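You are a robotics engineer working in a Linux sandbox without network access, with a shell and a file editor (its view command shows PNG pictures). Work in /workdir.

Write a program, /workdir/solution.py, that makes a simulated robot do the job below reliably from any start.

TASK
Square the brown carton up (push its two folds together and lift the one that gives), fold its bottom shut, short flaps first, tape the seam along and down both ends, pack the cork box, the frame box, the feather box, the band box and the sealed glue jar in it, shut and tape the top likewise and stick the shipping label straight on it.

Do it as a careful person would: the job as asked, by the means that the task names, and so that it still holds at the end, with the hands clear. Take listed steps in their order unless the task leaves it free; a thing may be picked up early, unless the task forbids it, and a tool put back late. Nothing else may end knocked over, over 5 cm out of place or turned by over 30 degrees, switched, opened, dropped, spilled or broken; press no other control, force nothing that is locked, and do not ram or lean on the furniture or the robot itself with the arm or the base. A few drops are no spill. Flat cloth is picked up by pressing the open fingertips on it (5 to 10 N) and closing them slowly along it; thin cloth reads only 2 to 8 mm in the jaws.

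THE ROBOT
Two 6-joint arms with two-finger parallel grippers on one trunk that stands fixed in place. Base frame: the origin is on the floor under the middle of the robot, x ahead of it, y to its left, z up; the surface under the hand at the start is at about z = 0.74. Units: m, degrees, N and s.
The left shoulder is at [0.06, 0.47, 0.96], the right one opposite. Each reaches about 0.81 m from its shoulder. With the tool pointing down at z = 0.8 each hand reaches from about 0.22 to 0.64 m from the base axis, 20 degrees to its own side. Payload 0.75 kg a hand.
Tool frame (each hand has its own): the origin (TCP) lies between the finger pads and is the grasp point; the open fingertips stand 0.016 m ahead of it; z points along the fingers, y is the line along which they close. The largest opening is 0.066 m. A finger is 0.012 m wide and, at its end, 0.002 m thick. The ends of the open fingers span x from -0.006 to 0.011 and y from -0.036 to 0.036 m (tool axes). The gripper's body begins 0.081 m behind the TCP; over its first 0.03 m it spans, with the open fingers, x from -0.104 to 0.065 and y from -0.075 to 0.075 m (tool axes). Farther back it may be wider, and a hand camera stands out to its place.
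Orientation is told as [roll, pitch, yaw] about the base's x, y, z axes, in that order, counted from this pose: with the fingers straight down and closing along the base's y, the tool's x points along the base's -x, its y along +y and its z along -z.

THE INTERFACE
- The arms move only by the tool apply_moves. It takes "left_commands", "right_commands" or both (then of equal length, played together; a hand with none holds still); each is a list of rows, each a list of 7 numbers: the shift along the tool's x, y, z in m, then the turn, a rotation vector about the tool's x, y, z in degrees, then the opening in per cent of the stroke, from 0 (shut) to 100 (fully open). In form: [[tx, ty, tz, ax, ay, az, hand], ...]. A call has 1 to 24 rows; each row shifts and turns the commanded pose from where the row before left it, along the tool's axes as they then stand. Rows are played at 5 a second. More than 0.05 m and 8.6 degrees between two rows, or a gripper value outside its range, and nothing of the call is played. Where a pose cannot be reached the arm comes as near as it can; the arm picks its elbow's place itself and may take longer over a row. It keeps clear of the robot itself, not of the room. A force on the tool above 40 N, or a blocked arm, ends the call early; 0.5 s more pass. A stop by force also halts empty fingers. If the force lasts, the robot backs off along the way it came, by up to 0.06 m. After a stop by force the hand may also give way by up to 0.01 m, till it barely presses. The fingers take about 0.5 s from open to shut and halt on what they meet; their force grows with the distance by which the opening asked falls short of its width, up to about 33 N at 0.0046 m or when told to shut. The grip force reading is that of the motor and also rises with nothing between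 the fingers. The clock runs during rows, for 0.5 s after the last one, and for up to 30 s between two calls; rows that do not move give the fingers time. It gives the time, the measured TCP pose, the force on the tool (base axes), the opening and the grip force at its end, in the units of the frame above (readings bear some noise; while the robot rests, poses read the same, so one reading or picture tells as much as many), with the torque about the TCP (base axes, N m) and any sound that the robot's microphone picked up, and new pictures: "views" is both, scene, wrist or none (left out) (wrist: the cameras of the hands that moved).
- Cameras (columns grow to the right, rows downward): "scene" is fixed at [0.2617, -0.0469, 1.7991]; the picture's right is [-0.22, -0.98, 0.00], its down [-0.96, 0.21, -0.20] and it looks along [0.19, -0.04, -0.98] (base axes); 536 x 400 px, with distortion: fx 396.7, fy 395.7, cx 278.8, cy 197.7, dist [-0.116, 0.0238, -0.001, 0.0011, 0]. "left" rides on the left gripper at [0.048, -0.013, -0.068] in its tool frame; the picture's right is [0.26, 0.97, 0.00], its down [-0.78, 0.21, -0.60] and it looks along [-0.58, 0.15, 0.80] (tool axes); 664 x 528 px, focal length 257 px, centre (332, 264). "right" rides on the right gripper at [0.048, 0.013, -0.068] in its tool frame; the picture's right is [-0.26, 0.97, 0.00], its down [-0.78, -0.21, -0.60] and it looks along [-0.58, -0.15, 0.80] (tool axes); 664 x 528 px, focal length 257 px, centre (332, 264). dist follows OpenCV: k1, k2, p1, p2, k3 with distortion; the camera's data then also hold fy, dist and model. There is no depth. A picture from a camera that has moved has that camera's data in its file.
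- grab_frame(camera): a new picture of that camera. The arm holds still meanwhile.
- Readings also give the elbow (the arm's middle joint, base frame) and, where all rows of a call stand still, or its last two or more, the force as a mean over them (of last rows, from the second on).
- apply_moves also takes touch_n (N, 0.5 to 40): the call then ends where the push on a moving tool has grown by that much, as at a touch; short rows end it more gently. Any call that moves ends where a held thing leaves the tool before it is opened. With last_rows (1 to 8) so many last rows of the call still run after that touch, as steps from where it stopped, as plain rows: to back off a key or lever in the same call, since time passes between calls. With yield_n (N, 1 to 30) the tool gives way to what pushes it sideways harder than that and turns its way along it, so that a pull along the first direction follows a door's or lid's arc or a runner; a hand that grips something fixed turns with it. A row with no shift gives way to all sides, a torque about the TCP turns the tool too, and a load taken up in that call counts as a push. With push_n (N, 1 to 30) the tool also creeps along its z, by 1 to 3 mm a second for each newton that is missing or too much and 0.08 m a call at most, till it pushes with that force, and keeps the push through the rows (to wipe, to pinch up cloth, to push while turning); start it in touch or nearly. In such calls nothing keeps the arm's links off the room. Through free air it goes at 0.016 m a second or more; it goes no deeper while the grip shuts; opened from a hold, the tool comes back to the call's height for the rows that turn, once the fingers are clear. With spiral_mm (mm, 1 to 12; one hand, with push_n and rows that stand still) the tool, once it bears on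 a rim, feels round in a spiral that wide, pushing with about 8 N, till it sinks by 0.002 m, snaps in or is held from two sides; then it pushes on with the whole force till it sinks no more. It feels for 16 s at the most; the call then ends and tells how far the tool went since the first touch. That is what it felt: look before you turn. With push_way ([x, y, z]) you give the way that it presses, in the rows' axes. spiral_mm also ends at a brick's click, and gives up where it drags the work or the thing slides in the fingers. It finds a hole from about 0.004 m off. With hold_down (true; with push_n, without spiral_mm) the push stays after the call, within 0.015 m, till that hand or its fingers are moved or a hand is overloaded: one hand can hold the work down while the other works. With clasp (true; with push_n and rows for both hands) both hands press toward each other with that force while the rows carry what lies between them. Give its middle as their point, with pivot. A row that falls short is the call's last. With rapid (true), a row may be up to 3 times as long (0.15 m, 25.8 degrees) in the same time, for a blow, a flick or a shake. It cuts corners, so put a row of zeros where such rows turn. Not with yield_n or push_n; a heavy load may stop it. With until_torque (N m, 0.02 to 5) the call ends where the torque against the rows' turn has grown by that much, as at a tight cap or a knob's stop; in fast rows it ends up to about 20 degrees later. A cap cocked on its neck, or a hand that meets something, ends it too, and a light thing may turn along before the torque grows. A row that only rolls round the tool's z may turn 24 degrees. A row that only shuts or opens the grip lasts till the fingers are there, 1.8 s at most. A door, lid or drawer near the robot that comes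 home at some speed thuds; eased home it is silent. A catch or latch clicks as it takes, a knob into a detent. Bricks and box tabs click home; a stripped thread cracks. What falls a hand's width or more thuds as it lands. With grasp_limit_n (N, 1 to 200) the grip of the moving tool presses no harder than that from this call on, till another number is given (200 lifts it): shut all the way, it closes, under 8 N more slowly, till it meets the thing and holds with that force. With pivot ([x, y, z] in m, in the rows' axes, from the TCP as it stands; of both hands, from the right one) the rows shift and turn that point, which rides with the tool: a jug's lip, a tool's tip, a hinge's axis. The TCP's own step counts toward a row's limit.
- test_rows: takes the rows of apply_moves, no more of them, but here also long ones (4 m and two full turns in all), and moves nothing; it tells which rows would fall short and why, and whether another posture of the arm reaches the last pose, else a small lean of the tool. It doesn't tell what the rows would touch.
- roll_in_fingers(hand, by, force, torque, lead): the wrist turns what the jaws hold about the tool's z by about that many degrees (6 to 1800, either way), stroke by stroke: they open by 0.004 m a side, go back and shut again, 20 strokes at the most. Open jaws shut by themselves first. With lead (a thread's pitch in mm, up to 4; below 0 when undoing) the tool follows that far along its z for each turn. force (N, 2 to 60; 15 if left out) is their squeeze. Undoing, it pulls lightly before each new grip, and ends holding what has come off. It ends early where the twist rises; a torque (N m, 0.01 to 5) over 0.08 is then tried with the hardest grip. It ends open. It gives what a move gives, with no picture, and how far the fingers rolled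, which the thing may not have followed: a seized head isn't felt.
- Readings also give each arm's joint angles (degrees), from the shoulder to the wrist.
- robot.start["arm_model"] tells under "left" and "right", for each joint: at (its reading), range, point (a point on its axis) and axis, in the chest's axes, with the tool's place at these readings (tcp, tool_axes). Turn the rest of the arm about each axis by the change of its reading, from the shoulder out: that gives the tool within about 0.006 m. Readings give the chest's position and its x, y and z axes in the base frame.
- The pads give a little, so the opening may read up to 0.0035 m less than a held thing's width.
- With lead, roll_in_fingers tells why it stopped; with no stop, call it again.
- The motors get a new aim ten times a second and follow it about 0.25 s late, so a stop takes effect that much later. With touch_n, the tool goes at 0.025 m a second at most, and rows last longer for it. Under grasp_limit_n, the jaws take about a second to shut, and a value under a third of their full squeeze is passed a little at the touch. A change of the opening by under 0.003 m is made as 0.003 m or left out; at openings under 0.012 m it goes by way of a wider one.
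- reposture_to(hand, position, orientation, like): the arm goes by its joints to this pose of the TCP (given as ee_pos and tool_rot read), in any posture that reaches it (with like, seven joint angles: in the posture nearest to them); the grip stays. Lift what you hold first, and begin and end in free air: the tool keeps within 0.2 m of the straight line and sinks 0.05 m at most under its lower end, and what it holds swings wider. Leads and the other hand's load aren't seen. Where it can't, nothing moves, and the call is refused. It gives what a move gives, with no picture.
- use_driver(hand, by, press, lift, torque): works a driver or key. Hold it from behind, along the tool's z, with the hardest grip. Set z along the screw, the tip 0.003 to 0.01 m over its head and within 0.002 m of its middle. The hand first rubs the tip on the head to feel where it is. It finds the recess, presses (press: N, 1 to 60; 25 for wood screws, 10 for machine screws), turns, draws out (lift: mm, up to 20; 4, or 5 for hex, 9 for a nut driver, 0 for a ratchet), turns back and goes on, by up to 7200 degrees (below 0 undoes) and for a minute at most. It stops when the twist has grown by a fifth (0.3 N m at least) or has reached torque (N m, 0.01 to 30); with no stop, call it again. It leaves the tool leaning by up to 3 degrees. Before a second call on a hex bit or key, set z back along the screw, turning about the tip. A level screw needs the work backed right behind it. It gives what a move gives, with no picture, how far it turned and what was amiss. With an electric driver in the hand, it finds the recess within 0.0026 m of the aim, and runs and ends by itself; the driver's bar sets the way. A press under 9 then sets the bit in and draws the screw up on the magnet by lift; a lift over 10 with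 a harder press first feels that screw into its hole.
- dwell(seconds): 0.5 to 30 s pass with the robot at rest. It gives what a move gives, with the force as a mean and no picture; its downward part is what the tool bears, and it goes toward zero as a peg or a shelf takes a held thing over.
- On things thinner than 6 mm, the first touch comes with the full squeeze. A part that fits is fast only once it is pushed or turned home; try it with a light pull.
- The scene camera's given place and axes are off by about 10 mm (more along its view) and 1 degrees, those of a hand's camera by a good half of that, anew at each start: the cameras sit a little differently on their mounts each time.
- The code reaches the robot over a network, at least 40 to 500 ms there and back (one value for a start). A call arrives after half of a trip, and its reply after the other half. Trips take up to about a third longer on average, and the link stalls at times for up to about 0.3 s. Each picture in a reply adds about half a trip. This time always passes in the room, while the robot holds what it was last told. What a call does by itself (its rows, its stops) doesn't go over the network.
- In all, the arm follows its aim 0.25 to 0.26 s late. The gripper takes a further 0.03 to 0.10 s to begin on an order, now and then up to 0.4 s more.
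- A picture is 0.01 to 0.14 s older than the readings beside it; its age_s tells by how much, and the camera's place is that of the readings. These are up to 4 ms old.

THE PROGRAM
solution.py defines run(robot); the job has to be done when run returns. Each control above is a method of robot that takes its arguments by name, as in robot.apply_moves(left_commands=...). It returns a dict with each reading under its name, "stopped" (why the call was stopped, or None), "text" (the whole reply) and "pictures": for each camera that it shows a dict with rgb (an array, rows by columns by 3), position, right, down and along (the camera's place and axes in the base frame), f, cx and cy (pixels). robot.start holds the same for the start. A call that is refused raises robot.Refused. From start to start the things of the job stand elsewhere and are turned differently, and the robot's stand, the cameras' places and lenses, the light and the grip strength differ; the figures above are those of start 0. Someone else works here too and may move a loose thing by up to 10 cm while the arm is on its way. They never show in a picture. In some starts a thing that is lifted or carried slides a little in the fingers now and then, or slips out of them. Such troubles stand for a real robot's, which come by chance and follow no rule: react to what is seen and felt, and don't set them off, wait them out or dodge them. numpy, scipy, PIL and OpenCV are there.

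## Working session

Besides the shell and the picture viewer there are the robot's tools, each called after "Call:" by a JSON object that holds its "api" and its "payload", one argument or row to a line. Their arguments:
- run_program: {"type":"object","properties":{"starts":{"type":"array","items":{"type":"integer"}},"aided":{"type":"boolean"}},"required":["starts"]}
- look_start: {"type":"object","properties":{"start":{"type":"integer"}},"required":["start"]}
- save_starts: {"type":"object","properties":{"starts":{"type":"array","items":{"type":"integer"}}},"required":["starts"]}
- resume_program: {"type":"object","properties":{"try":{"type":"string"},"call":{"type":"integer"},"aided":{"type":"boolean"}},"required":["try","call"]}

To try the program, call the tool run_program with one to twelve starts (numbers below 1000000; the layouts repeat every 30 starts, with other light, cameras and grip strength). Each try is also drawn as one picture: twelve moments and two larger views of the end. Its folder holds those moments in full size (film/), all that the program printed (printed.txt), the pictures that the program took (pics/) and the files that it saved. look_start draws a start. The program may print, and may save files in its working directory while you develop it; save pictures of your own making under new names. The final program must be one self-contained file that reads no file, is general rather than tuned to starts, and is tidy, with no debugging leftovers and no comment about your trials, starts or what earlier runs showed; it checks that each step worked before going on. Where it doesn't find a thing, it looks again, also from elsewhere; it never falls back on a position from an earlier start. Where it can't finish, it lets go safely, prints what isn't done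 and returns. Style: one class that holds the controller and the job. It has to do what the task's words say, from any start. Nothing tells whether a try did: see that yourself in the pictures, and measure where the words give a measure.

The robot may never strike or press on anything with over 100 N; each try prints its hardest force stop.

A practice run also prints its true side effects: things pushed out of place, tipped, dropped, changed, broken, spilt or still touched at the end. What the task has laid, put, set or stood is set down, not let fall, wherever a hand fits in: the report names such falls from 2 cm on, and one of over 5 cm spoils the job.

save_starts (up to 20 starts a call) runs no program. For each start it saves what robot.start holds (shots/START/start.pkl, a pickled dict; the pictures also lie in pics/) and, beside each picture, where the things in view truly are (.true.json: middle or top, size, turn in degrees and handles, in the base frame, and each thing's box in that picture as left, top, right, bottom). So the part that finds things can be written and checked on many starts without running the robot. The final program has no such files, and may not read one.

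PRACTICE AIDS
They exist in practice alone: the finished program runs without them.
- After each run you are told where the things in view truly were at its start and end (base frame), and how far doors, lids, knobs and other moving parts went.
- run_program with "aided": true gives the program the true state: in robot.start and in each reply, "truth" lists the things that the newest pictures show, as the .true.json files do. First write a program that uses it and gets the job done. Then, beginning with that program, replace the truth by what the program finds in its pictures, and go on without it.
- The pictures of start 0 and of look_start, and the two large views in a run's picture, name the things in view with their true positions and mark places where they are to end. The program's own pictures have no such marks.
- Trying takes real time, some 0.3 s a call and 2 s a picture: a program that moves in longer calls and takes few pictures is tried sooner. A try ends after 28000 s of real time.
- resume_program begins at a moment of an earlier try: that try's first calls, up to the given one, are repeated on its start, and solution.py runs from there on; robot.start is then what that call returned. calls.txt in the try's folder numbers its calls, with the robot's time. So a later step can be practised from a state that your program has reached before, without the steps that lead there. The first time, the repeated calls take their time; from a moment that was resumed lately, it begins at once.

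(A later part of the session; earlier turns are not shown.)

```bash
cd /workdir; cat src/30_image.py src/50_vision.py
```

```text
def project(view, points):
    """Pixels of points in a view; NaN for those well outside its field."""
    local = (points - view['pose'][:3, 3]) @ view['pose'][:3, :3]
    flat = local[..., :2] / np.where(local[..., 2:] > 0.01, local[..., 2:], np.nan)
    x, y = flat[..., 0], flat[..., 1]
    k1, k2, p1, p2, k3 = view['lens']
    r = np.where(x * x + y * y < 4, x * x + y * y, np.nan)
    gain = 1 + r * (k1 + r * (k2 + r * k3))
    bent = np.stack([x * gain + 2 * p1 * x * y + p2 * (r + 2 * x * x),
                     y * gain + 2 * p2 * x * y + p1 * (r + 2 * y * y)], -1)
    return bent * view['matrix'].diagonal()[:2] + view['matrix'][:2, 2]


def unproject(view, pixels):
    """Points at unit depth, in the camera's axes, for pixels."""
    flat = cv2.undistortPoints(np.asarray(pixels, float).reshape(-1, 1, 2), view['matrix'], view['lens'])[:, 0]
    return np.c_[flat, np.ones(len(flat))]


def sample(image, pixels):
    """An image's values at a 2-D array of pixels."""
    return cv2.remap(image, np.nan_to_num(pixels).astype(np.float32), None, cv2.INTER_LINEAR,
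                     borderMode=cv2.BORDER_REPLICATE)


def tinted(view, colour):
    """How surely each pixel has a colour, from 0 to 1."""
    if colour not in view:
        balanced = cv2.GaussianBlur((view['rgb'] * view['gains']).astype(np.float32), (0, 0), 0.6)
        hsv = cv2.cvtColor(balanced, cv2.COLOR_RGB2HSV)
        hsv[..., 0] = (hsv[..., 0] + 60) % 360 - 60
        low, high = np.array(COLOURS[colour], np.float32).T
        inside = np.minimum(hsv - low, high - hsv) / np.float32([4, 0.04, 0.04])
        view[colour] = np.clip(inside.min(-1) + 0.5, 0, 1)
    return view[colour]


def in_sight(view, points, screens):
    """Which points lie in the picture with neither an arm nor one of the boxes `screens` before them."""
    pixels, eye = project(view, points), view['pose'][:3, 3]
    seen = ((pixels > 3) & (pixels < np.subtract(view['rgb'].shape[1::-1], 4))).all(-1)
    centres, radii = view['arms']
    rays = points[seen] - eye
    along = unit(rays) @ (centres - eye).T
    hidden = (along > 0) & (along < norm(rays)[:, None]) & (norm(centres - eye) ** 2 - along ** 2 < radii ** 2)
    seen[seen] = ~hidden.any(1) & (cast(eye, rays, screens) > 1 - 0.003 / norm(rays))
    return seen


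def outline(view, boxes, samples, screens):
    """Those edge points that lie on the boxes' visible outline: indices, pixels and outward normals."""
    index, places, along = samples
    points, eye = on_boxes(boxes, index, places), view['pose'][:3, 3]
    chosen = np.flatnonzero(in_sight(view, points, screens))
    points, ways = points[chosen], unit(boxes[index[chosen], :3, along[chosen]])
    across = unit(np.cross(points - eye, ways)) * 0.0002
    free, free_behind = (np.isinf(cast(eye, points + sign * across - eye, boxes)) for sign in (1, -1))
    pixels = project(view, points)
    normals = unit((project(view, points + 0.0002 * ways) - pixels)[:, ::-1] * (1, -1))
    outward = np.sign(((project(view, points + across) - pixels) * normals).sum(1)) * np.where(free, 1, -1)
    keep = free != free_behind
    return chosen[keep], pixels[keep], (normals * outward[:, None])[keep]


def nearest_edges(view, colour, pixels, normals, reach):
    """How far along each normal the patch of a colour ends, in pixels, and how clear that end is."""
    steps = np.arange(-reach - 3, reach + 3.1, 0.5)
    track = pixels[:, None] + steps[:, None] * normals[:, None]
    rgb = sample(view['rgb'], track).astype(np.float32)
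    member = cv2.blur(sample(tinted(view, colour), track), (3, 1))
    slope = norm(rgb[:, 2:] - rgb[:, :-2])
    contrast = np.minimum(norm(rgb[:, 9:-3] - rgb[:, 3:-9]) / 15, 1)
    clarity = member[:, 3:-9] * (1 - 0.7 * member[:, 9:-3]) * contrast
    best = np.argmax(clarity * np.exp(-0.7 * (steps[6:-6] / reach) ** 2), 1)
    rows, window = np.arange(len(best)), best[:, None] + 6 + np.arange(-4, 5)
    weights = slope[rows[:, None], window - 1] ** 4 + 1e-6
    return (weights * steps[window]).sum(1) / weights.sum(1), clarity[rows, best]


def top_view(views, colour, height, screens):
    """How surely each cell of GRID has a colour at a height, over the views that see it."""
    points = GRID + height * Z
    seen = [in_sight(view, points.reshape(-1, 3), screens).reshape(GRID.shape[:2]) for view in views]
    votes = [sample(tinted(view, colour), project(view, points)) for view in views]
    return np.sum(np.multiply(seen, votes), 0) / np.maximum(np.sum(seen, 0), 1)


def footprint(boxes, radius=64):
    """The cells that boxes cover, seen from above, round the origin in the middle."""
    image = np.zeros((2 * radius + 1,) * 2, np.float32)
    for box in boxes:
        cv2.fillConvexPoly(image, cv2.convexHull(np.int32(apply(box, CORNERS)[:, 1::-1] / CELL + radius + 0.5)), 1)
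    return image


def feature_tracks(views):
    """Features seen in three or more views: the view, the track and the ray of each sighting."""
    spots, looks, links = [], [], []
    for view in views:
        detector = cv2.SIFT_create(1500, contrastThreshold=0.02, enable_precise_upscale=True)
        keys, look = detector.detectAndCompute(cv2.cvtColor(view['rgb'], cv2.COLOR_RGB2GRAY), None)
        spots.append(unproject(view, [key.pt for key in keys]))
        looks.append(np.sqrt(look / look.sum(1, keepdims=True)))
    first = np.cumsum([0] + [len(s) for s in spots])
    for i, j in itertools.combinations(range(len(views)), 2):
        likeness = looks[i] @ looks[j].T
        match, rows = likeness.argmax(1), np.arange(len(likeness))
        best = likeness[rows, match]
        mutual = best >= likeness.max(0)[match]
        likeness[rows, match] = 0
        pairs = rows[mutual & (1 - best < 0.56 * (1 - likeness.max(1))) & (norm(spots[i] - spots[j][match]) > 0.01)]
        if len(pairs) >= 15:
            _, fits = cv2.findEssentialMat(spots[i][pairs, :2], spots[j][match[pairs], :2], np.eye(3),
                                           cv2.RANSAC, 0.999, 0.004)
            if fits is not None and fits.sum() >= 15:
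                pairs = pairs[fits[:, 0] > 0]
                links.append([first[i] + pairs, first[j] + match[pairs]])
    if len(links) < len(views):
        raise RuntimeError('the cameras see too little to check their places')
    ends = np.hstack(links)
    track = connected_components(sparse.coo_matrix((np.ones(ends.shape[1]), ends), (first[-1],) * 2))[1]
    seen_in = np.repeat(np.arange(len(views)), np.diff(first))
    counts = sparse.coo_matrix((np.ones(len(track)), (track, seen_in))).toarray()
    keep = ((counts.sum(1) >= 3) & (counts.max(1) == 1))[track]
    return seen_in[keep], np.unique(track[keep], return_inverse=True)[1], unit(np.vstack(spots))[keep]


def triangulate(cameras, track, rays, weights):
    """The tracks' points, and for each sighting its miss (rad) and its distance."""
    gather = sparse.csr_matrix((weights, (track, np.arange(len(track)))))
    eyes, ways = cameras[:, :3, 3], np.einsum('nij,nj->ni', cameras[:, :3, :3], rays)
    across = np.eye(3) - 0.99999 * ways[:, :, None] * ways[:, None]
    pull = gather @ np.einsum('nij,nj->ni', across, eyes + ways)
    points = np.linalg.solve((gather @ across.reshape(-1, 9)).reshape(-1, 3, 3), pull[..., None])[..., 0]
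    return points, unit(points[track] - eyes) - ways, norm(points[track] - eyes)

    # ------------------------------------------------------------------ seeing

    def look(self, *cameras):
        """New views from cameras, taken with the arms at rest."""
        hands = [hand for hand in HANDS if hand in cameras]
        if hands:
            self.play({hand: [self.goal(hand)] for hand in hands}, views='both' if 'scene' in cameras else 'wrist')
        pictures = (self.reply if hands else self.robot.grab_frame(camera='scene'))['pictures']
        views = []
        for camera in cameras:
            shot = pictures[camera]
            told = axes(vec(*shot['along']), vec(*shot['down']), shot['position'])
            views.append(self.situate({
                'camera': camera, 'rgb': np.asarray(shot['rgb'], np.uint8), 'lens': vec(*shot.get('dist', [0] * 5)),
                'matrix': np.array([[shot['f'], 0, shot['cx'] - 0.5],
                                    [0, shot.get('fy', shot['f']), shot['cy'] - 0.5], [0, 0, 1]]),
                'told': told if camera == 'scene' else np.linalg.solve(self.read_pose(camera), told),
                'read': {hand: self.joints(hand) - self.offset[hand] for hand in HANDS},
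                'gaps': {hand: self.gap(hand) for hand in HANDS}}))
        return views

    def camera_pose(self, view):
        camera = view['camera']
        pose = view['told'] @ self.mount[camera]
        if camera == 'scene':
            return pose
        return self.base[camera] @ forward(camera, view['read'][camera] + self.offset[camera])[0] @ pose

    def situate(self, view):
        """Adds the camera's true pose, its colour balance and the arms' places to a view."""
        arms = [arm_spheres(hand, (view['read'][hand] + self.offset[hand])[None], hand_spheres(view['gaps'][hand]))
                for hand in HANDS]
        centres, radii = np.vstack([arm[0][0] for arm in arms]), 1.3 * np.hstack([arm[1] for arm in arms]) + 0.006
        pose = self.camera_pose(view)
        outside = norm(centres - pose[:3, 3]) > radii + 0.01
        return {**view, 'pose': pose, 'gains': self.gains[view['camera']], 'arms': (centres[outside], radii[outside])}

    def aim_camera(self, hand, target, azimuth, slope=55, away=0.28):
        """Brings a hand's camera to where it sees a point clear of the fingers, looking about that way."""
        sight = vec(-0.15, 0.05 * SIDE[hand], 1)
        poses, costs = [], []
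        for swing, rise, stretch, roll in itertools.product((0, 25, -25, 50, -50, 80, -80), (0, 12, -12, -24),
                                                            (1, 1.3, 1.7), range(-90, 91, 30)):
            pose = shift(target) @ pointing(azimuth + swing, slope + rise, roll) @ shift(-away * stretch * Z)
            poses.append([pose @ np.linalg.inv(axes(sight, Y, (0.048, -0.012 * SIDE[hand], -0.068)))])
            costs.append(0.1 * abs(swing) + 0.2 * abs(rise) + 12 * (stretch - 1) + 0.02 * abs(roll))
        self.move(hand, poses[self.choose(hand, poses, np.array(costs), enough=30)[0]][0])

    def calibrate(self):
        """Finds the joints' offsets and the cameras' true places from many views of the table."""
        self.park(*HANDS)
        views = self.look('scene')
        for hand in HANDS:
            room, postures = self.gauge(hand), []
            while len(postures) < 13:
                point = self.random.uniform((0.28, -0.1, 0.94), (0.55, 0.45, 1.1)) * (1, SIDE[hand], 1)
                target = self.random.uniform((0.45, -0.2, 0.76), (0.7, 0.15, 0.76))
                roll = self.random.uniform(-30, 30) + 14 * (len(postures) - 6)
                q = self.posture(hand, axes(target - point, Y, point) @ turn(Z, roll) @ turn(Y, 25), 1)
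                if leeway(q) > 14 and room(q[None]).min() > 0.05:
                    postures.append(q)
            for q in postures:
                self.travel(hand, q)
                views += self.look(hand)
            self.park(hand)
        points = self.adjust(views)
        for camera in self.gains:
            pixels = np.vstack([view['rgb'][tinted(view, 'table') > 0.5] for view in views if view['camera'] == camera])
            self.gains[camera] = TABLE_GREEN / pixels.mean(0)
        return [self.situate({key: view[key] for key in view if key != 'table'}) for view in views], points

    def adjust(self, views):
        """Fits the arms' and cameras' errors to the features that the views share; gives the features' places."""
        seen_in, track, rays = feature_tracks(views)
        arm = np.r_[1, 1, 1, 2, 2, 3, [0.005] * 3, [0.6] * 3, [0.003] * 3, 0.4, 0.4, 0]
        spread = np.r_[arm, arm, 0.01, 0.01, 0.02, 1, 1, 1]

        def solve(x, weights):
            errors = x * spread
            for hand, (offset, mount, base) in zip(HANDS, errors[:36].reshape(2, 3, 6)):
                self.offset[hand], self.mount[hand] = offset, motion(mount)
                self.base[hand] = shift(shoulder(hand)) @ motion(base) @ shift(-shoulder(hand))
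            self.mount['scene'] = motion(errors[36:])
            return triangulate(np.array([self.camera_pose(view) for view in views])[seen_in], track, rays, weights)

        x, weights = np.zeros(len(spread)), np.ones(len(track))
        for tolerance in 0.004 * vec(30, 20, 10, 6, 4, 3, 2, 1.5, 1, 1, 1, 1):
            for _ in range(4):
                _, miss, depth = solve(x, weights)
                trust = 1 / (1 + (norm(miss) / tolerance) ** 2)
                weights = (trust / np.maximum(depth, 0.1)) ** 2
            scale, miss = trust[:, None] / (1.5 * tolerance), solve(x, weights)[1]
            slopes = np.array([((solve(x + 0.01 * e, weights)[1] - miss) * scale).ravel() * 100 for e in np.eye(len(x))])
            x -= np.linalg.solve(slopes @ slopes.T + np.eye(len(x)), slopes @ (miss * scale).ravel() + x)
        points, miss, _ = solve(x, weights)
        if np.median(norm(miss)) > 0.003:
            raise RuntimeError('the views do not agree on where the cameras are')
        return points[np.bincount(track, norm(miss) < 0.003) >= 4]

    def fit(self, name, views, pose, spread, frame=None, reaches=(0.03, 0.02, 0.012, 0.006, 0.004, 0.003)):
        """Fits a thing's outline to views; gives the share of it that is confirmed, its pose and its bends.

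        `spread` tells how far each of these may be off: shift and turn in `frame`, then the carton's bends.
        """
        spread = np.pad(np.asarray(spread, float), (0, 15 - len(spread)))
        free = np.flatnonzero(spread)
        frame = shift(pose[:3, 3]) if frame is None else frame
        inner, others = np.linalg.solve(frame, pose), self.obstacles([name])

        def model(x):
            step = np.zeros(15)
            step[free] = x * spread[free]
            moved, bends = frame @ motion(step) @ inner, self.bends + step[6:]
            return {colour: moved @ boxes for colour, boxes in self.parts(name, bends).items()}, moved, bends

        x, share = np.zeros(len(free)), 0.0
        samples = {colour: edge_points(boxes, 0.009 if name in (CARTON, GUN) else 0.005)
                   for colour, boxes in self.parts(name).items() if colour}
        for reach in reaches:
            parts, nudged = model(x)[0], [model(x + 0.001 * e)[0] for e in np.eye(len(x))]
            normal, pull, confirmed, total = np.eye(len(x)), -x, 0, 8
            for colour, (index, places, _) in samples.items():
                screens = np.concatenate([others, *(boxes for key, boxes in parts.items() if key != colour)])
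                moved = np.array([on_boxes(other[colour], index, places) for other in nudged])
                for view in views:
                    chosen, pixels, normals = outline(view, parts[colour], samples[colour], screens)
                    if len(chosen) < 4:
                        continue
                    size = norm(moved[0, chosen] - view['pose'][:3, 3]).mean() / view['matrix'][0, 0]
                    span = int(np.clip(reach / size, 3, 40))
                    miss, clarity = nearest_edges(view, colour, pixels, normals, span)
                    slopes = ((project(view, moved[:, chosen]) - pixels) * normals).sum(-1) * 1000
                    weights = np.where(clarity > 0.2, clarity, 0) / (1 + (3 * miss / span) ** 2) ** 2 * 2 / span
                    normal, pull = normal + (slopes * weights) @ slopes.T, pull + slopes @ (weights * miss)
                    confirmed += ((clarity > 0.2) & (np.abs(miss) < max(1.3, 0.002 / size))).sum()
                    total += len(chosen)
            x, share = x + np.linalg.solve(normal, pull), confirmed / total
        return (share, *model(x)[1:])

    def search(self, name, views, stance, yaws, spread):
        """The best fit of a thing anywhere on the table; `stance` is its pose over the origin before any yaw."""
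        parts, scores = self.parts(name), np.zeros((len(yaws), *GRID.shape[:2]))
        for colour in filter(None, parts):
            votes = top_view(views, colour, (stance @ parts[colour])[:, 2, 3].mean(), np.array(self.fixtures))
            for score, yaw in zip(scores, yaws):
                inside = footprint(turn(Z, yaw) @ stance @ parts[colour])
                ring = cv2.dilate(inside, np.ones((7, 7))) - inside
                score += cv2.filter2D(votes, -1, inside / inside.sum() - ring / ring.sum(), borderType=0)
        best = (0.0, None, None)
        for _ in range(6):
            k, i, j = np.unravel_index(scores.argmax(), scores.shape)
            scores[max(k - 2, 0):k + 3, norm(GRID - GRID[i, j]) < 0.04] = 0
            scores[:, norm(GRID - GRID[i, j]) < 0.04] *= 0.7
            best = max(best, self.fit(name, views, shift(GRID[i, j]) @ turn(Z, yaws[k]) @ stance, spread), key=first)
            if best[0] > 0.7:
                break
        return best

    def stances(self, name):
        """The ways in which a thing may rest on the table, each with the yaws that tell its poses apart."""
        if name == CARTON and name in self.place:
            return [(shift(self.place[name][:3, 3] * (-1, -1, 0)) @ self.place[name], np.arange(-60, 61, 10))]
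        rest = shift((self.table + RESTING[name]) * Z)
        if name == CARTON:
            return [(rest @ turn(X, 90), np.arange(-170, 0, 10))]
        return [(rest, np.arange(-180, 180, 10) if name == GUN else np.arange(-90, 90, 180 if name == JAR else 10))]

    def find(self, name, views, spread=ON_TABLE):
        """Brings a thing's place up to date from views, wherever it now is; tells whether it was seen."""
        found = self.fit(name, views, self.place[name], spread) if name in self.place else (0.0,)
        for stance, yaws in self.stances(name):
            if found[0] < 0.6:
                found = max(found, self.search(name, views, stance, yaws, spread), key=first)
        if found[0] >= 0.5:
            _, self.place[name], self.bends = found
            if name == LABEL:
                self.place[FEEDER] = self.place[LABEL]
        return found[0] >= 0.5

    def see(self, name, cameras=('scene', *HANDS), spread=ON_TABLE):
        """Looks at a thing, if need be from elsewhere; tells how far it is from where it was thought to be."""
        before = self.place.get(name, np.eye(4))
        if self.find(name, self.look(*cameras), spread):
            step = between(before, self.place[name])
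            return norm(step[:3]) + 0.001 * norm(step[3:]) * (name != JAR)
        free = [hand for hand in HANDS if not self.force[hand].any()]
        self.park(*free)
        views = self.look('scene')
        for hand, target in itertools.product(free, (vec(0.42, 0, 0), vec(0.48, 0.28, 0))):
            self.aim_camera(hand, target * (1, SIDE[hand], 1) + self.table * Z, -45 * SIDE[hand], away=0.35)
            views += self.look(hand)
            self.park(hand)
        if not self.find(name, views, spread):
            raise RuntimeError(f'the {name} is not to be seen')
        return np.inf

    def review(self):
        """Checks from above that the loose things are still where they were."""
        views = self.look('scene')
        for name in (GUN, LABEL, *GOODS):
            if name not in self.packed and name not in [held for held, _ in self.held.values()]:
                points = wireframe(self.place[name] @ self.body(name))
                if in_sight(views[0], points, self.obstacles([name])).mean() > 0.7:
                    if self.fit(name, views, self.place[name], np.multiply(ON_TABLE, 0.001), reaches=(0.008,))[0] < 0.35:
                        self.find(name, views)

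    def survey(self):
        """Calibrates, then finds the table and everything on it."""
        views, points = self.calibrate()
        self.unknown = []
        names = (CARTON, LABEL, GUN, *GOODS)
        missing = [name for name in names if not self.find(name, views, (0.03, 0.03, 0.01, 0, 0, 15))]
        if len(missing) == len(names):
            raise RuntimeError('nothing is to be seen on the table')
        self.table = np.percentile([self.place[n][2, 3] - RESTING[n] for n in names if n not in missing], 70)
        for name in self.place:
            self.place[name][2, 3] = self.table + RESTING.get(name, RESTING[LABEL])
        green = top_view(views, 'table', self.table, self.obstacles()) > 0.5
        self.edges = vec(GRID[green.sum(1) > 30, 0, 0].min(), GRID[0, green.sum(0) > 20, 1].max())
        self.fence_off(points[(np.abs(points - (0.78, -0.1, self.table + 0.19)) < (0.22, 0.5, 0.1)).all(1)])
        for name in missing:
            self.see(name)
        self.fixtures.append(block((0.5, self.place[GUN][1, 3] - 0.36, self.table), (0.6, 0.4, 0.16)))

    def fence_off(self, points):
        """Makes an obstacle of the board that stands behind the work, from the features on it."""
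        if len(points) < 15:
            return
        terms = np.c_[np.ones(len(points)), points[:, 1:]]
        plane = vec(np.median(points[:, 0]), 0, 0)
        for tolerance in np.geomspace(0.06, 0.01, 12):
            trust = 1 / (1 + ((terms @ plane - points[:, 0]) / tolerance) ** 2)
            plane = np.linalg.lstsq(terms * trust[:, None], points[:, 0] * trust, rcond=None)[0]
        right, left = np.percentile(points[trust > 0.5, 1], (2, 98)) + (-0.08, 0.03)
        middle = vec(0, (right + left) / 2, self.table + 0.13)
        middle[0] = plane @ (1, *middle[1:])
        self.fixtures.append(axes(vec(1, *-plane[1:]), Y, middle) @ block(0.05 * Z, (0.32, left - right, 0.1)))
```

```bash
cd /workdir; cat src/60_goods.py src/70_setup.py src/90_run.py
```

```text
    # ------------------------------------------------------------------ carrying things

    def pick(self, hand, name, grasp, width, limit=14):
        """Takes a thing up with the tool at `grasp` in its frame; False if it is no longer where it was."""
        self.move(hand, raised(self.place[name] @ grasp, 0.07), STROKE)
        if self.see(name, (hand, 'scene')) > 0.015:
            return False
        self.go(hand, raised(self.place[name] @ grasp, 0.04), 0.008)
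        self.trim(hand)
        if self.see(name, (hand,)) > 0.015:
            return False
        self.go(hand, raised(self.place[name] @ grasp, 0.033), 0.004)
        self.go(hand, self.place[name] @ grasp, 0.006)
        self.grip(hand, 0, grasp_limit_n=limit)
        if abs(self.gap(hand) + 0.001 - width) > 0.005:
            self.grip(hand, STROKE, grasp_limit_n=200)
            self.go_by(hand, 0.07 * Z)
            return False
        self.held[hand] = name, np.linalg.inv(grasp)
        self.go_by(hand, 0.06 * Z, 0.01)
        return True

    def check_grip(self, hand):
        """Sees how a thing has slid between the pads."""
        name, grip = self.held[hand]
        views = self.look(hand)
        tool = self.tool(hand)
        share, pose, _ = self.fit(name, views, tool @ grip, (0.01, 0.0005, 0.01, 0.5, 10, 0.5), tool)
        if self.has_lost(hand):
            raise RuntimeError(f'the {name} slipped out of the fingers')
        if share > 0.4:
            self.held[hand] = name, np.linalg.solve(tool, pose)

    def holding_at(self, hand, pose):
        """The tool pose that brings the held thing to a pose."""
        return pose @ np.linalg.inv(self.held[hand][1])

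    def let_go(self, hand, opening=STROKE):
        name = self.held[hand][0]
        self.place[name] = self.pose_of(name)
        del self.held[hand]
        self.grip(hand, opening, grasp_limit_n=200)

    def put(self, hand, pose):
        """Sets the held thing down on the table."""
        name = self.held[hand][0]
        self.move(hand, self.holding_at(hand, raised(pose, 0.06)))
        self.check_grip(hand)
        self.go(hand, self.holding_at(hand, raised(pose, 0.018)), 0.01)
        self.trim(hand)
        self.go(hand, self.holding_at(hand, pose), 0.005)
        self.let_go(hand)
        self.place[name] = pose
        self.go_by(hand, 0.07 * Z, 0.015)
        self.see(name, (hand, 'scene'))

    def plan_carry(self, hand, name, poses, costs):
        """The cheapest way for a hand to bring one of the goods to one of the poses: cost, grasp, width, pose."""
        size, here = self.size[name], self.place[name]
        yaws = range(0, 360, 20) if name == JAR else range(0, 360, 90 if size[0] < 0.061 else 180)
        options = list(itertools.product(yaws, (90, 80, 70, 60, 50, 42)))
        grasps = [tip_at((0.008 - size[2] / 2) * Z + 0.01 * cos(slope) * heading(yaw), pointing(yaw, slope))
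                  for yaw, slope in options]
        widths = [size[0] if yaw % 180 == 90 else size[1] for yaw, _ in options]
        best, ranked = (np.inf, None, None, None), []
        for (_, slope), grasp, width in zip(options, grasps, widths):
            margin = self.choose(hand, [[here @ grasp, raised(here @ grasp, 0.07)]], 0, STROKE, [name], enough=9)[1]
            if margin > 0:
                ranked.append((0.05 * abs(80 - slope) + 3 * (width > 0.058) - margin, grasp, width))
        for cost, grasp, width in sorted(ranked, key=first)[:3] if len(poses) else ():
            paths = np.stack([poses @ grasp, raised(poses @ grasp, 0.07)], 1)
            k, margin = self.choose(hand, paths, costs, STROKE, [name], enough=9)
            if margin > 2:
                best = min(best, (cost + costs[k] - margin, grasp, width, poses[k]), key=first)
        return best

    def ferry(self, name, spot, keep_out, hands=HANDS, yaws=range(0, 360, 30), within=1.0):
        """Moves one of the goods to the free place nearest to a spot; tells whether there was a way."""
        for _ in range(4):
            cells = GRID[::4, ::4].reshape(-1, 3)
            cells = cells[(norm(cells[:, :2] - spot) < within) & (cells[:, 0] < 0.62)]
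            rest = (self.table + self.size[name][2] / 2) * Z
            boxes, poses, costs = np.array([*self.obstacles([name]), *keep_out]), [], []
            for yaw in yaws:
                points = cells[:, None] + rest + wireframe(turn(Z, yaw) @ self.body(name))
                room = distance(points, boxes).min((1, 2))
                inside = (points[..., 0].min(1) > self.edges[0]) & (points[..., 1].max(1) < self.edges[1])
                for cell, spare in zip(cells[inside & (room > 0.008)], room[inside & (room > 0.008)]):
                    poses.append(shift(cell + rest) @ turn(Z, yaw))
                    costs.append(40 * norm(cell[:2] - spot) - 200 * min(spare, 0.03))
            plans = {hand: self.plan_carry(hand, name, np.array(poses), np.array(costs)) for hand in hands}
            hand = min(plans, key=lambda hand: plans[hand][0])
            cost, grasp, width, pose = plans[hand]
            if grasp is None:
                return False
            self.park(*(other for other in HANDS if other != hand))
            if self.pick(hand, name, grasp, width):
                self.put(hand, pose)
                return True
        raise RuntimeError(f'the {name} cannot be picked up')

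    def in_the_way(self, boxes, names=GOODS, room=0.0):
        return [name for name in names if name not in self.packed
                and distance(wireframe(self.place[name] @ self.body(name)), np.array(boxes)).min() < room]

    def make_room(self, boxes):
        """Moves the goods that stand in the boxes aside."""
        for _ in range(8):
            self.park(*HANDS)
            self.review()
            names = sorted(self.in_the_way(boxes), key=lambda name: -self.place[name][1, 3])
            if not names:
                return
            if not any(self.ferry(name, vec(0.38, 0.16), boxes) for name in names):
                break
        raise RuntimeError('there is no room to work on the table')

    # ------------------------------------------------------------------ squaring the carton up

    def pin_pose(self, flat, swing, height=0.0, inward=0.0, opening=STROKE):
        """The left hand's lower fingertip on the strip of the lower layer that the upper one leaves bare."""
        spot = apply(flat, (-0.055, 0, SHORT_HINGE + FLAP - inward))
        spot[2] = self.table + BOARD + height
        attitude = pointing(bearing(-flat[:3, 2]), 44, 90) @ turn(Y, -swing)
        return tip_at(spot, attitude, vec(0.005, -opening / 2 - 0.002, 0))

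    def lift_pose(self, flat, slope, swing, angle, radius=0.137, off=0.005):
        """The right hand's fingertips under the fold that gives, with the walls opened by an angle."""
        along = flat[:3, 0]
        hinge = apply(flat, (0.03, 0, 0.085)) * (1, 1, 0) + (self.table + BOARD) * Z
        spot = hinge + (radius * cos(angle) + off * sin(angle)) * along + (radius * sin(angle) - off * cos(angle)) * Z
        return tip_at(spot, pointing(bearing(-along) + swing, max(35, slope - 0.8 * angle)), -0.004 * X)

    def plan_squaring(self):
        """A place for the flat carton where both hands can open it, and the room that this takes."""
        here, plans = self.place[CARTON], []
        sheet = block((0, 0.02, 0), (0.385, 0.06, 0.275))
        points = {name: wireframe(self.place[name] @ self.body(name)) for name in (GUN, FEEDER, *GOODS)}
        staying = [name for name in GOODS if name not in self.in_the_way(self.work_room())]
        for x, y, yaw in itertools.product(np.arange(0.39, 0.5, 0.02), np.arange(-0.22, -0.05, 0.02),
                                           range(-110, -79, 5)):
            flat = shift((x, y, here[2, 3])) @ turn(Z, yaw) @ shift(WIDTH / 2 * X) @ turn(X, 90)
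            swept = np.array([pose @ sheet for pose in line(here, flat, count=4)[1:]])
            if (apply(flat, (0, 0, LONG_HINGE + FLAP))[0] < self.edges[0] - 0.015
                    or min(distance(points[name], swept).min() for name in (GUN, FEEDER)) < 0.005):
                continue
            for swing in (0, 12, 24):
                q = self.posture(LEFT, self.pin_pose(flat, swing), 1)
                if leeway(q) > 10:
                    (centres,), radii = arm_spheres(LEFT, q[None], hand_spheres(STROKE))
                    room = np.array([*swept, *(block(centre, [2 * radius + 0.02] * 3) for centre, radius
                                               in zip(centres, radii) if centre[2] - radius < self.table + 0.05)])
                    step = between(here, flat)
                    moved = sum(distance(points[name], room).min() < 0 for name in staying)
                    plans.append((60 * norm(step[:3]) + 0.1 * norm(step[3:]) + 0.05 * swing + 5 * moved, flat, room))
                    break
        for _, flat, room in sorted(plans, key=first):
            if self.squaring_grips(flat, list(GOODS))[0] > 6:
                return flat, room
        raise RuntimeError('there is no place to open the carton')

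    def squaring_grips(self, flat, skip=()):
        """The margin with which the hands can open the carton where it lies, and how each is best held."""
        skip = (CARTON, *HANDS, *skip)
        swings = np.arange(0, 36, 6)
        pins = [[self.pin_pose(flat, swing, 0, inward) for inward in (-0.01, 0.02)] for swing in swings]
        k, left = self.choose(LEFT, pins, 0.1 * swings, STROKE, skip, enough=10)
        holds = list(itertools.product((56, 64, 72), (0, -15, 15)))
        lifts = [[self.lift_pose(flat, *hold, angle, 0.165) for angle in (4, 50, 110)] for hold in holds]
        j, right = self.choose(RIGHT, lifts, 0.1 * np.abs(holds).sum(1), 0, skip, enough=10)
        return min(left, right), swings[k], holds[j]

    def slide_flat(self, target):
        """Slides the flat carton toward a pose under the right hand's fingertips; small circles let it turn."""
        def hold(pose, azimuth):
            return tip_at(apply(pose, (-0.01, 0.005, 0)), pointing(bearing(pose[:3, 0]) + azimuth, 86))

        azimuth, = self.best(RIGHT, zip(range(0, 360, 30)),
                             lambda azimuth: [hold(self.place[CARTON], azimuth), hold(target, azimuth)],
                             lambda azimuth: 0.02 * abs(azimuth - 120), opening=STROKE)
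        self.move(RIGHT, raised(hold(self.place[CARTON], azimuth), 0.05), STROKE)
        if self.see(CARTON, ('scene', RIGHT)) > 0.02:
            return
        start, end = hold(self.place[CARTON], azimuth), hold(target, azimuth)
        self.touch(RIGHT, start, -Z)
        self.press(RIGHT, -12 * Z)
        circles = round(norm(between(start, end)[3:]) / 12)
        path = line(start, end, count=max(16 * circles, len(line(start, end, 0.006))))
        angles = np.linspace(0, 360 * circles, len(path) + 1)[1:]
        self.play({RIGHT: [shift(0.014 * min(1, angle / 120, (angles[-1] - angle) / 120) * heading(angle)) @ pose
                           for angle, pose in zip(angles, path)]})
        self.press(RIGHT, 0 * Z)
        self.go_by(RIGHT, 0.06 * Z)
        self.place[CARTON] = target
        self.see(CARTON, ('scene', RIGHT))

    def touch(self, hand, target, way):
        """Brings a hand up to a surface, the last part slowly and along `way`."""
        self.go(hand, shift(-0.016 * way) @ target, 0.015)
        self.trim(hand)
        self.go(hand, target, 0.004)

    def open_carton(self):
        """Pushes the right fold toward the left one and lifts it, while the left hand holds the lower layer."""
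        self.see(CARTON, ('scene',))
        for attempt in range(9):
            target, room = self.plan_squaring()
            self.make_room([*room, *self.work_room()])
            step = between(self.place[CARTON], target)
            if norm(step[:3]) > 0.03 or self.squaring_grips(self.place[CARTON])[0] < 3:
                self.slide_flat(target)
            elif self.lift_fold((0.0035, 0.0055, 0.0015)[attempt % 3]):
                return
        raise RuntimeError('the carton does not open')

    def opened(self, flat, angle):
        """Notes that the walls have opened by an angle over a front wall that has stayed put."""
        self.place[CARTON] = flat @ shift(WIDTH / 2 * (heading(angle) - heading(2)))
        self.bends[0] = angle

    def lift_fold(self, height):
        """One try at opening the flat carton; tells whether it did open."""
        _, swing, hold = self.squaring_grips(self.place[CARTON])
        self.move(RIGHT, raised(self.lift_pose(self.place[CARTON], *hold, 4, 0.165), 0.06), 0)
        self.move(LEFT, self.pin_pose(self.place[CARTON], swing, 0.05, -0.01), STROKE)
        if self.see(CARTON) > 0.01:
            return False
        flat = self.place[CARTON]
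        self.touch(LEFT, self.pin_pose(flat, swing, height, -0.01), -Z)
        self.go(LEFT, self.pin_pose(flat, swing, height, -0.005), 0.002)
        self.trim(LEFT)
        self.go(LEFT, self.pin_pose(flat, swing, height, 0.004), 0.002)
        self.go(LEFT, self.pin_pose(flat, swing, 0, 0.007), 0.0006, force=-16 * Z)
        self.see(CARTON)
        flat = self.place[CARTON]
        self.touch(RIGHT, self.lift_pose(flat, *hold, 2.3, 0.163), -Z)
        self.go(RIGHT, self.lift_pose(flat, *hold, 2.3, 0.14), 0.004)
        self.play({RIGHT: [self.lift_pose(flat, *hold, angle) for angle in np.arange(3, 19, 1.5)]})
        self.opened(flat, 18)
        self.trace('lift')
        self.opening[LEFT] = 0.03
        self.go(LEFT, self.pin_pose(flat, swing, 0, 0.008, 0.03), 0.006)
        self.play({RIGHT: [self.lift_pose(flat, *hold, angle) for angle in np.arange(20, 46, 2.5)]})
        self.opened(flat, 45)
        if self.fit(CARTON, self.look('scene', LEFT), self.place[CARTON], (0.005, 0.005, 0, 0, 0, 3, 5))[0] < 0.5:
            self.go_by(LEFT, 0.04 * flat[:3, 2] + 0.03 * Z)
            self.play({RIGHT: [self.lift_pose(flat, *hold, angle) for angle in np.arange(43, 3, -2.5)]})
            self.opened(flat, 2)
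            self.stand_back()
            self.see(CARTON, ('scene',))
            return False
        self.play({RIGHT: [self.lift_pose(flat, *hold, angle) for angle in np.arange(48, 109, 3)]})
        self.wait(20)
        self.trace('top')
        self.play({RIGHT: [self.lift_pose(flat, *hold, angle) for angle in np.arange(105, 39, -4)]})
        self.go(RIGHT, self.lift_pose(flat, *hold, 40, 0.19), 0.015)
        self.press(LEFT, 0 * Z)
        self.go_by(LEFT, 0.012 * Z, 0.004)
        self.go_by(LEFT, 0.04 * flat[:3, 2] + 0.04 * Z, 0.015)
        self.opened(flat, 58)
        self.park(LEFT)
        self.see(CARTON, ('scene', RIGHT), (0.03, 0.03, 0.01, 0, 0, 15, 15))
        return True

    def work_room(self):
        """The space in which the carton is stood up, shut and turned over."""
        return [shift((*WORK_SPOT, self.table)) @ turn(Z, WORK_YAW) @ block((0, 0, 0), (0.33, 0.22, 0.2)),
                block((WORK_SPOT[0] + 0.02, WORK_SPOT[1] - 0.02, self.table), (0.28, 0.29, 0.2))]

    def stand_back(self):
        """Takes both hands off the work."""
        for hand in HANDS:
            if self.force[hand].any():
                self.press(hand, 0 * Z)
            tool = self.goal(hand)
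            if self.gauge(hand)(self.aim[hand][None]).min() < 0.02:
                ways = [shift(up * Z - back * tool[:3, 2]) @ tool for back in (0.05, 0.025, 0) for up in (0.01, 0.05)]
                self.go(hand, ways[self.choose(hand, [[way] for way in ways])[0]], 0.012)
        self.park(*HANDS)

    def steps(self):
        return [('find the things', self.survey), ('square the carton up', self.open_carton)]
```

```bash
cd /workdir; cat src/dev.py tools/mk.sh tools/build.sh tools/dry.py tools/ed.py tools/vis.py tools/last.sh tools/pics.sh
```

```text
import pickle, time, traceback, zlib
np.set_printoptions(precision=3, suppress=True, linewidth=200)
F = lambda v, k=1: ','.join('%.0f' % (x * k) for x in v)
TRUE = {CARTON: 'brown carton', GUN: 'red tape gun', JAR: 'sealed glue jar'}


class Spy:
    def __init__(s, robot):
        s.r, s.start, s.Refused, s.n, s.T, s.hist = robot, robot.start, robot.Refused, 0, {}, []

    def __getattr__(s, name):
        def call(**k):
            r = getattr(s.r, name)(**k); s.n += 1
            if r.get('truth'): s.T = {t['name']: t for t in r['truth']}
            s.hist.append((s.n, {a: b for a, b in r.items() if a != 'pictures'}, dict(s.P.aim), [f.name for f in traceback.extract_stack()][-8:]))
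            x = [l[:160] for l in r['text'].split('\n') if not l.startswith(('time_s', 'left_', 'right_', 'chest', 'left joints allow', 'right joints allow'))]
            if x and name != 'grab_frame': print('  NOTE', s.n, x)
            return r
        return call


class Dev(CartonPacker):
    sh = np.zeros(3); views = []; fits = []; marks = {}

    def true_carton(s):
        T = {k.replace('brown carton ', ''): t for k, t in s.robot.T.items() if 'brown carton' in k}
        a = [180 - t['now'] if k == 'back wall' else t['now'] for k, t in T.items() if 'wall' in k]
        if len(T) < 4 or not a: return None
        d, o = vec(cos(a[0]), 0, sin(a[0])), vec(sin(a[0]), 0, -cos(a[0])); A, P = [], []
        W = {'front': -.075 * d - .00175 * Z, 'back': .075 * d + .00175 * Z, 'left': -.105 * X - .00175 * o, 'right': .105 * X + .00175 * o}
        for k, t in T.items():
            w = k.split()
            if k == 'brown carton': A.append(W['front']); P.append(t['centre'])
            elif w[-1] == 'wall': A.append(W[w[0]]); P.append(t['centre'])
            elif w[-1] == 'flap': A.append(W[w[0]] + Y * (.0505 if w[0] in ('front', 'back') else .047) * (1 if w[1] == 'top' else -1)); P.append(t['pivot'])
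        A, P = np.array(A), np.array(P); R = Rotation.align_vectors(P - P.mean(0), A - A.mean(0))[0].as_matrix()
        return P.mean(0) - R @ A.mean(0) + s.sh, R, a[0], ' '.join(k[0] + k.split()[1][0] + '%.0f' % t['now'] for k, t in sorted(T.items(), key=lambda x: x[0].split()[1:2]) if 'flap' in k and abs(t['now']) > 2)

    def err(s, name):
        p = s.pose_of(name)
        if name == CARTON:
            t = s.true_carton()
            if not t: return '?'
            return f'at {F(t[0], 1e3)}/{bearing(t[1][:, 0]):.0f} nz{np.degrees(np.arcsin(t[1][2, 1])):.0f} err {F(p[:3, 3] - t[0], 1e3)}/{wrap(bearing(p[:3, 0]) - bearing(t[1][:, 0]), 180):.1f} sq {t[2]:.0f}({s.bends[0]:.0f}) {t[3]}'
        t = s.robot.T.get(TRUE.get(name, name))
        if not t: return '?'
        return f"err {F(apply(p, vec(-.1405, .0495, 0) * (name == GUN)) - t['centre'] - s.sh, 1e3)}/{wrap(bearing(p[:3, 0]) - t['yaw'], 90) * (name != JAR):.0f}" + f" tilt{t['tilt']}" * bool(t['tilt'])

    def trace(s, tag='', name=CARTON):
        if not isinstance(s.robot, Spy): return
        if s.err(name) == '?' and 'truth' in s.robot.start: s.robot.grab_frame(camera='scene')
        print(' ', s.robot.n, tag, s.err(name), *[h[0] + ' e' + F(s.tool(h)[:3, 3] - s.goal(h)[:3, 3], 1e3) + ' F' + F(s.reply[h + '_ft_force']) for h in HANDS if abs(s.goal(h)[1, 3]) < .55])

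    def look(s, *c):
        V = super().look(*c)
        for v in V: v['id'] = len(s.views); s.views.append({**v, 'n': s.robot.n, 'rgb': cv2.imencode('.png', v['rgb'])[1], 'truth': s.robot.T})
        return V

    def state(s): return pickle.dumps({k: v for k, v in s.__dict__.items() if k not in ('robot', 'reply')})

    def fit(s, name, views, *a, **k):
        r = super().fit(name, views, *a, **k); s.share = r[0]
        s.fits.append((s.robot.n, name, [v['id'] for v in views], a, k, r, s.state())); return r

    def see(s, name, *a, **k):
        n = len(s.fits); r = super().see(name, *a, **k)
        print(' ', s.robot.n, 'see', name[:5], 'sh%.2f x%d d%.0f' % (s.share, len(s.fits) - n, r * 1e3), s.err(name)); return r

    def survey(s):
        super().survey(); T = {k: t for v in s.views for k, t in v['truth'].items()}
        if T:
            s.sh = np.mean([s.place[n][:3, 3] - T[TRUE.get(n, n)]['centre'] for n in (*GOODS, LABEL)], 0); s.robot.T = T
            print('  sh', F(s.sh, 1e3), 'edges', s.edges, *[n[:3] + ' ' + s.err(n) for n in s.place if n != FEEDER])


def run(robot):
    spy = Spy(robot); spy.P = P = Dev(spy); k0 = 0
    if globals().get('STATE'):
        k0, spy.n, st = pickle.loads(zlib.decompress(STATE)); P.__dict__.update(pickle.loads(st))
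    try:
        for k, (what, step) in list(enumerate(P.steps()))[k0:]:
            P.marks[k] = (k, spy.n, P.state())
            if k >= globals().get('STOP', 99): break
            print('STEP', k, what, 'call', spy.n); P.attempt(step) if globals().get('RETRY') else step()
        else: print('ALL DONE')
    except Exception as e:
        print('ERR', spy.n, repr(e)[:200], [f'{f.name}:{f.lineno}' for f in traceback.extract_tb(e.__traceback__)][1:])
    pickle.dump(P.marks, open('marks.pkl', 'wb')); pickle.dump((P.views, P.fits, spy.hist), open('log.pkl', 'wb')); print(' ' * 2500)
#!/bin/bash
# mk.sh [stop] [run step]   (env RETRY=1)
cd /workdir; tools/build.sh; cat tmp/core.py src/dev.py > solution.py; echo "STOP=${1:-99}; RETRY=${RETRY:-0}" >> solution.py
if [ -n "$2" ]; then python3 -c "
import pickle,zlib,sys
m=pickle.load(open('runs/$2/marks.pkl','rb'))[$3]; print('STATE=',repr(zlib.compress(pickle.dumps(m)))); print('resume at call',m[1],file=sys.stderr)" >> solution.py; fi
python3 -m py_compile solution.py
#!/bin/bash
cd /workdir; cat src/[0-9]*.py > tmp/core.py
"""dry.py first_step last_step [layouts]: kinematic dry run with perfect perception"""
import os; os.environ['OMP_NUM_THREADS']=os.environ['OPENBLAS_NUM_THREADS']='1'
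import sys,pickle,traceback,time,copy; sys.path.insert(0,'/workdir/tmp')
import core
from core import *
np.set_printoptions(precision=3,suppress=True,linewidth=200)
VERB=int(os.environ.get('V',0))
class Dry(CartonPacker):
    def __init__(s,k):
        class R: start={}; reposture_to=dwell=lambda *a,**k:{}
        s.aim={h:inverse(h,shift((0.3,0.6*SIDE[h],1.05))@pointing(0,90),1) for h in HANDS}
        super().__init__(R()); s.__dict__.update(pickle.load(open('/workdir/tmp/layouts.pkl','rb'))[k]); s.unknown=[]; s.out=[]; s.calls=s.pics=0; s.g={}
    def read_pose(s,h): return forward(h,s.aim[h])[0]
    def joints(s,h): return s.aim[h]
    def gap(s,h): return s.g.get(h,.002) if s.opening[h]==0 else s.opening[h]
    def pick(s,h,n,g,w,*a,**k): s.g[h]=w; r=super().pick(h,n,g,w,*a,**k); del s.g[h]; s.out.append(h[0]+':'+n[:3]); return r
    def command(s,h,q,f): s.aim[h]=q; return np.eye(4)
    def send(s,rows,**k): s.sent={h:np.eye(4) for h in HANDS}; s.calls+=1+len(rows)//24
    def play(s,paths,*a,**k):
        st=[f for f in traceback.extract_stack() if f.name not in('play','go','go_by','touch','press','grip','trim','go_both')][-1]
        for h,p in paths.items():
            q=s.posture(h,np.array(p)); m=leeway(q).min()
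            if m<3: s.note(f'LEE {st.name}:{st.lineno} {h[0]} {m:.0f} {q[leeway(q).argmin()].round()}')
            elif st.name!='travel':
                r=s.gauge(h,None,[n for n in (*GOODS,GUN,LABEL,FEEDER) if n!=FEEDER and distance(s.goal(h)[None,:3,3],s.place[n]@s.body(n)).min()<.075]+s.packed,True)(q[::-3]).min(0); r[-2]+=.004
                if r.min()<-.002: s.note(f'HIT {st.name}:{st.lineno} {h[0]} {r.min()*1e3:.0f} {r.argmin()-len(r)}')
        super().play(paths,*a,**k)
    def note(s,t):
        if not any(o.split()[:2]==t.split()[:2] for o in s.out): s.out.append(t)
    def look(s,*c): s.pics+=len(c); return []
    def see(s,n,c='abc',*a,**k): s.pics+=len(c); return 0
    def fit(s,n,v,p,*a,**k): return 1,p,s.bends
    def review(s): s.pics+=1
    def check_grip(s,h): s.pics+=1
    def trace(s,*a): pass
def one(k):
    P=Dry(k); t=time.time(); f=f'/workdir/tmp/dry/{k}_%d.pkl'
    try:
        if A>1: P.__dict__.update(pickle.load(open(f%A,'rb')))
        for i,(w,step) in list(enumerate(P.steps()))[A:B+1]:
            step(); pickle.dump({a:b for a,b in P.__dict__.items() if a not in('robot','out')},open(f%(i+1),'wb'))
    except Exception as e: P.out.append(f'ERR {e!r} '+' '.join(f'{f.name}:{f.lineno}' for f in traceback.extract_tb(e.__traceback__)[1:]))
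    c=P.place[CARTON]; return f'{k} {time.time()-t:.0f}s c{P.calls} p{P.pics} ({c[0,3]:.2f},{c[1,3]:.2f},{bearing(c[:3,0]):.0f}) '+' '.join(P.out)
if __name__=='__main__':
    import multiprocessing as mp; os.makedirs('/workdir/tmp/dry',exist_ok=True); A,B=map(int,sys.argv[1:3])
    for l in mp.Pool(2).imap(one,list(map(int,sys.argv[3:])) or range(30)): print(l[:int(os.environ.get('W',260))])
"""rep(file, name, text): replace a def (method or function) by name;  sub(file, old, new)"""
import re,glob
def _files(): return sorted(glob.glob('/workdir/src/[0-9]*.py'))+['/workdir/src/dev.py']*bool(glob.glob('/workdir/src/dev.py'))
def rep(name,text):
    for f in _files():
        s=open(f).read(); m=re.search(r'^( *)def %s\(.*\n(?:(?:\1 .*)?\n)*'%name,s,re.M)
        if m:
            tail=len(m[0])-len(m[0].rstrip('\n'))
            open(f,'w').write(s[:m.start()]+(text.strip('\n')+'\n'*tail if text else '')+s[m.end():]); return
    raise SystemExit('no def '+name)
def sub(old,new):
    hits=[f for f in _files() for _ in range(open(f).read().count(old))]
    if len(hits)!=1: raise SystemExit(f'{len(hits)} hits for {old[:70]!r}')
    s=open(hits[0]).read(); open(hits[0],'w').write(s.replace(old,new))
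import sys,pickle,time,os,glob; sys.path.insert(0,'/workdir/tmp')
from core import *
np.set_printoptions(precision=3,suppress=True,linewidth=200)
def overlay(P,v,names,crop=None,size=400,full=False):
    S=3; im=cv2.resize(v['rgb'],None,fx=S,fy=S,interpolation=cv2.INTER_CUBIC); A=[]
    for n in names:
        parts={c:P.pose_of(n)@b for c,b in P.parts(n).items()}
        for c,b in parts.items():
            if not c: continue
            sm=edge_points(b,.005); scr=np.concatenate([P.obstacles([n]),*(x for k,x in parts.items() if k!=c)])
            if full: q=on_boxes(b,*sm[:2]); px=project(v,q[in_sight(v,q,np.concatenate([scr,b]))])
            else: i,px,nr=outline(v,b,sm,scr)
            A+=list(px)
            for p in px: cv2.circle(im,tuple(np.int32((p+.5)*S)),1,(0,255,255),-1)
    if crop and len(A):
        A=np.array(A); m=(A.min(0)+A.max(0))/2*S; r=np.ptp(A,axis=0).max()/2*S+30; k=size/2/r
        return cv2.warpAffine(cv2.GaussianBlur(im,(0,0),max(.01,.4/k-.3)),np.array([[k,0,size/2-k*m[0]],[0,k,size/2-k*m[1]]]),(size,size))
    return cv2.resize(im,(size,size) if crop else (size,size*4//5),interpolation=cv2.INTER_AREA)
def sheet(ims,cols):
    ims=ims+[0*ims[0]]*(-len(ims)%cols); cv2.imwrite('/workdir/tmp/a.png',np.vstack([np.hstack(ims[i:i+cols]) for i in range(0,len(ims),cols)])[...,::-1])
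#!/bin/bash
cd /workdir; d=$(ls -d runs/* | tail -1); echo $d; sed 's/ *$//' $d/printed.txt | cut -c1-${1:-220}; ls $d/pics | grep png | tr '\n' ' '
#!/bin/bash
# pics.sh cols scale [grep pattern] [sed range]
cd /workdir; d=${RUN:-$(ls -d runs/* | tail -1)}; python3 tools/mont.py tmp/a.png $1 $2 $(ls $d/pics/*.png | grep -v 000_ | grep -E "${3:-png}" | sed -n "${4:-p}")
```

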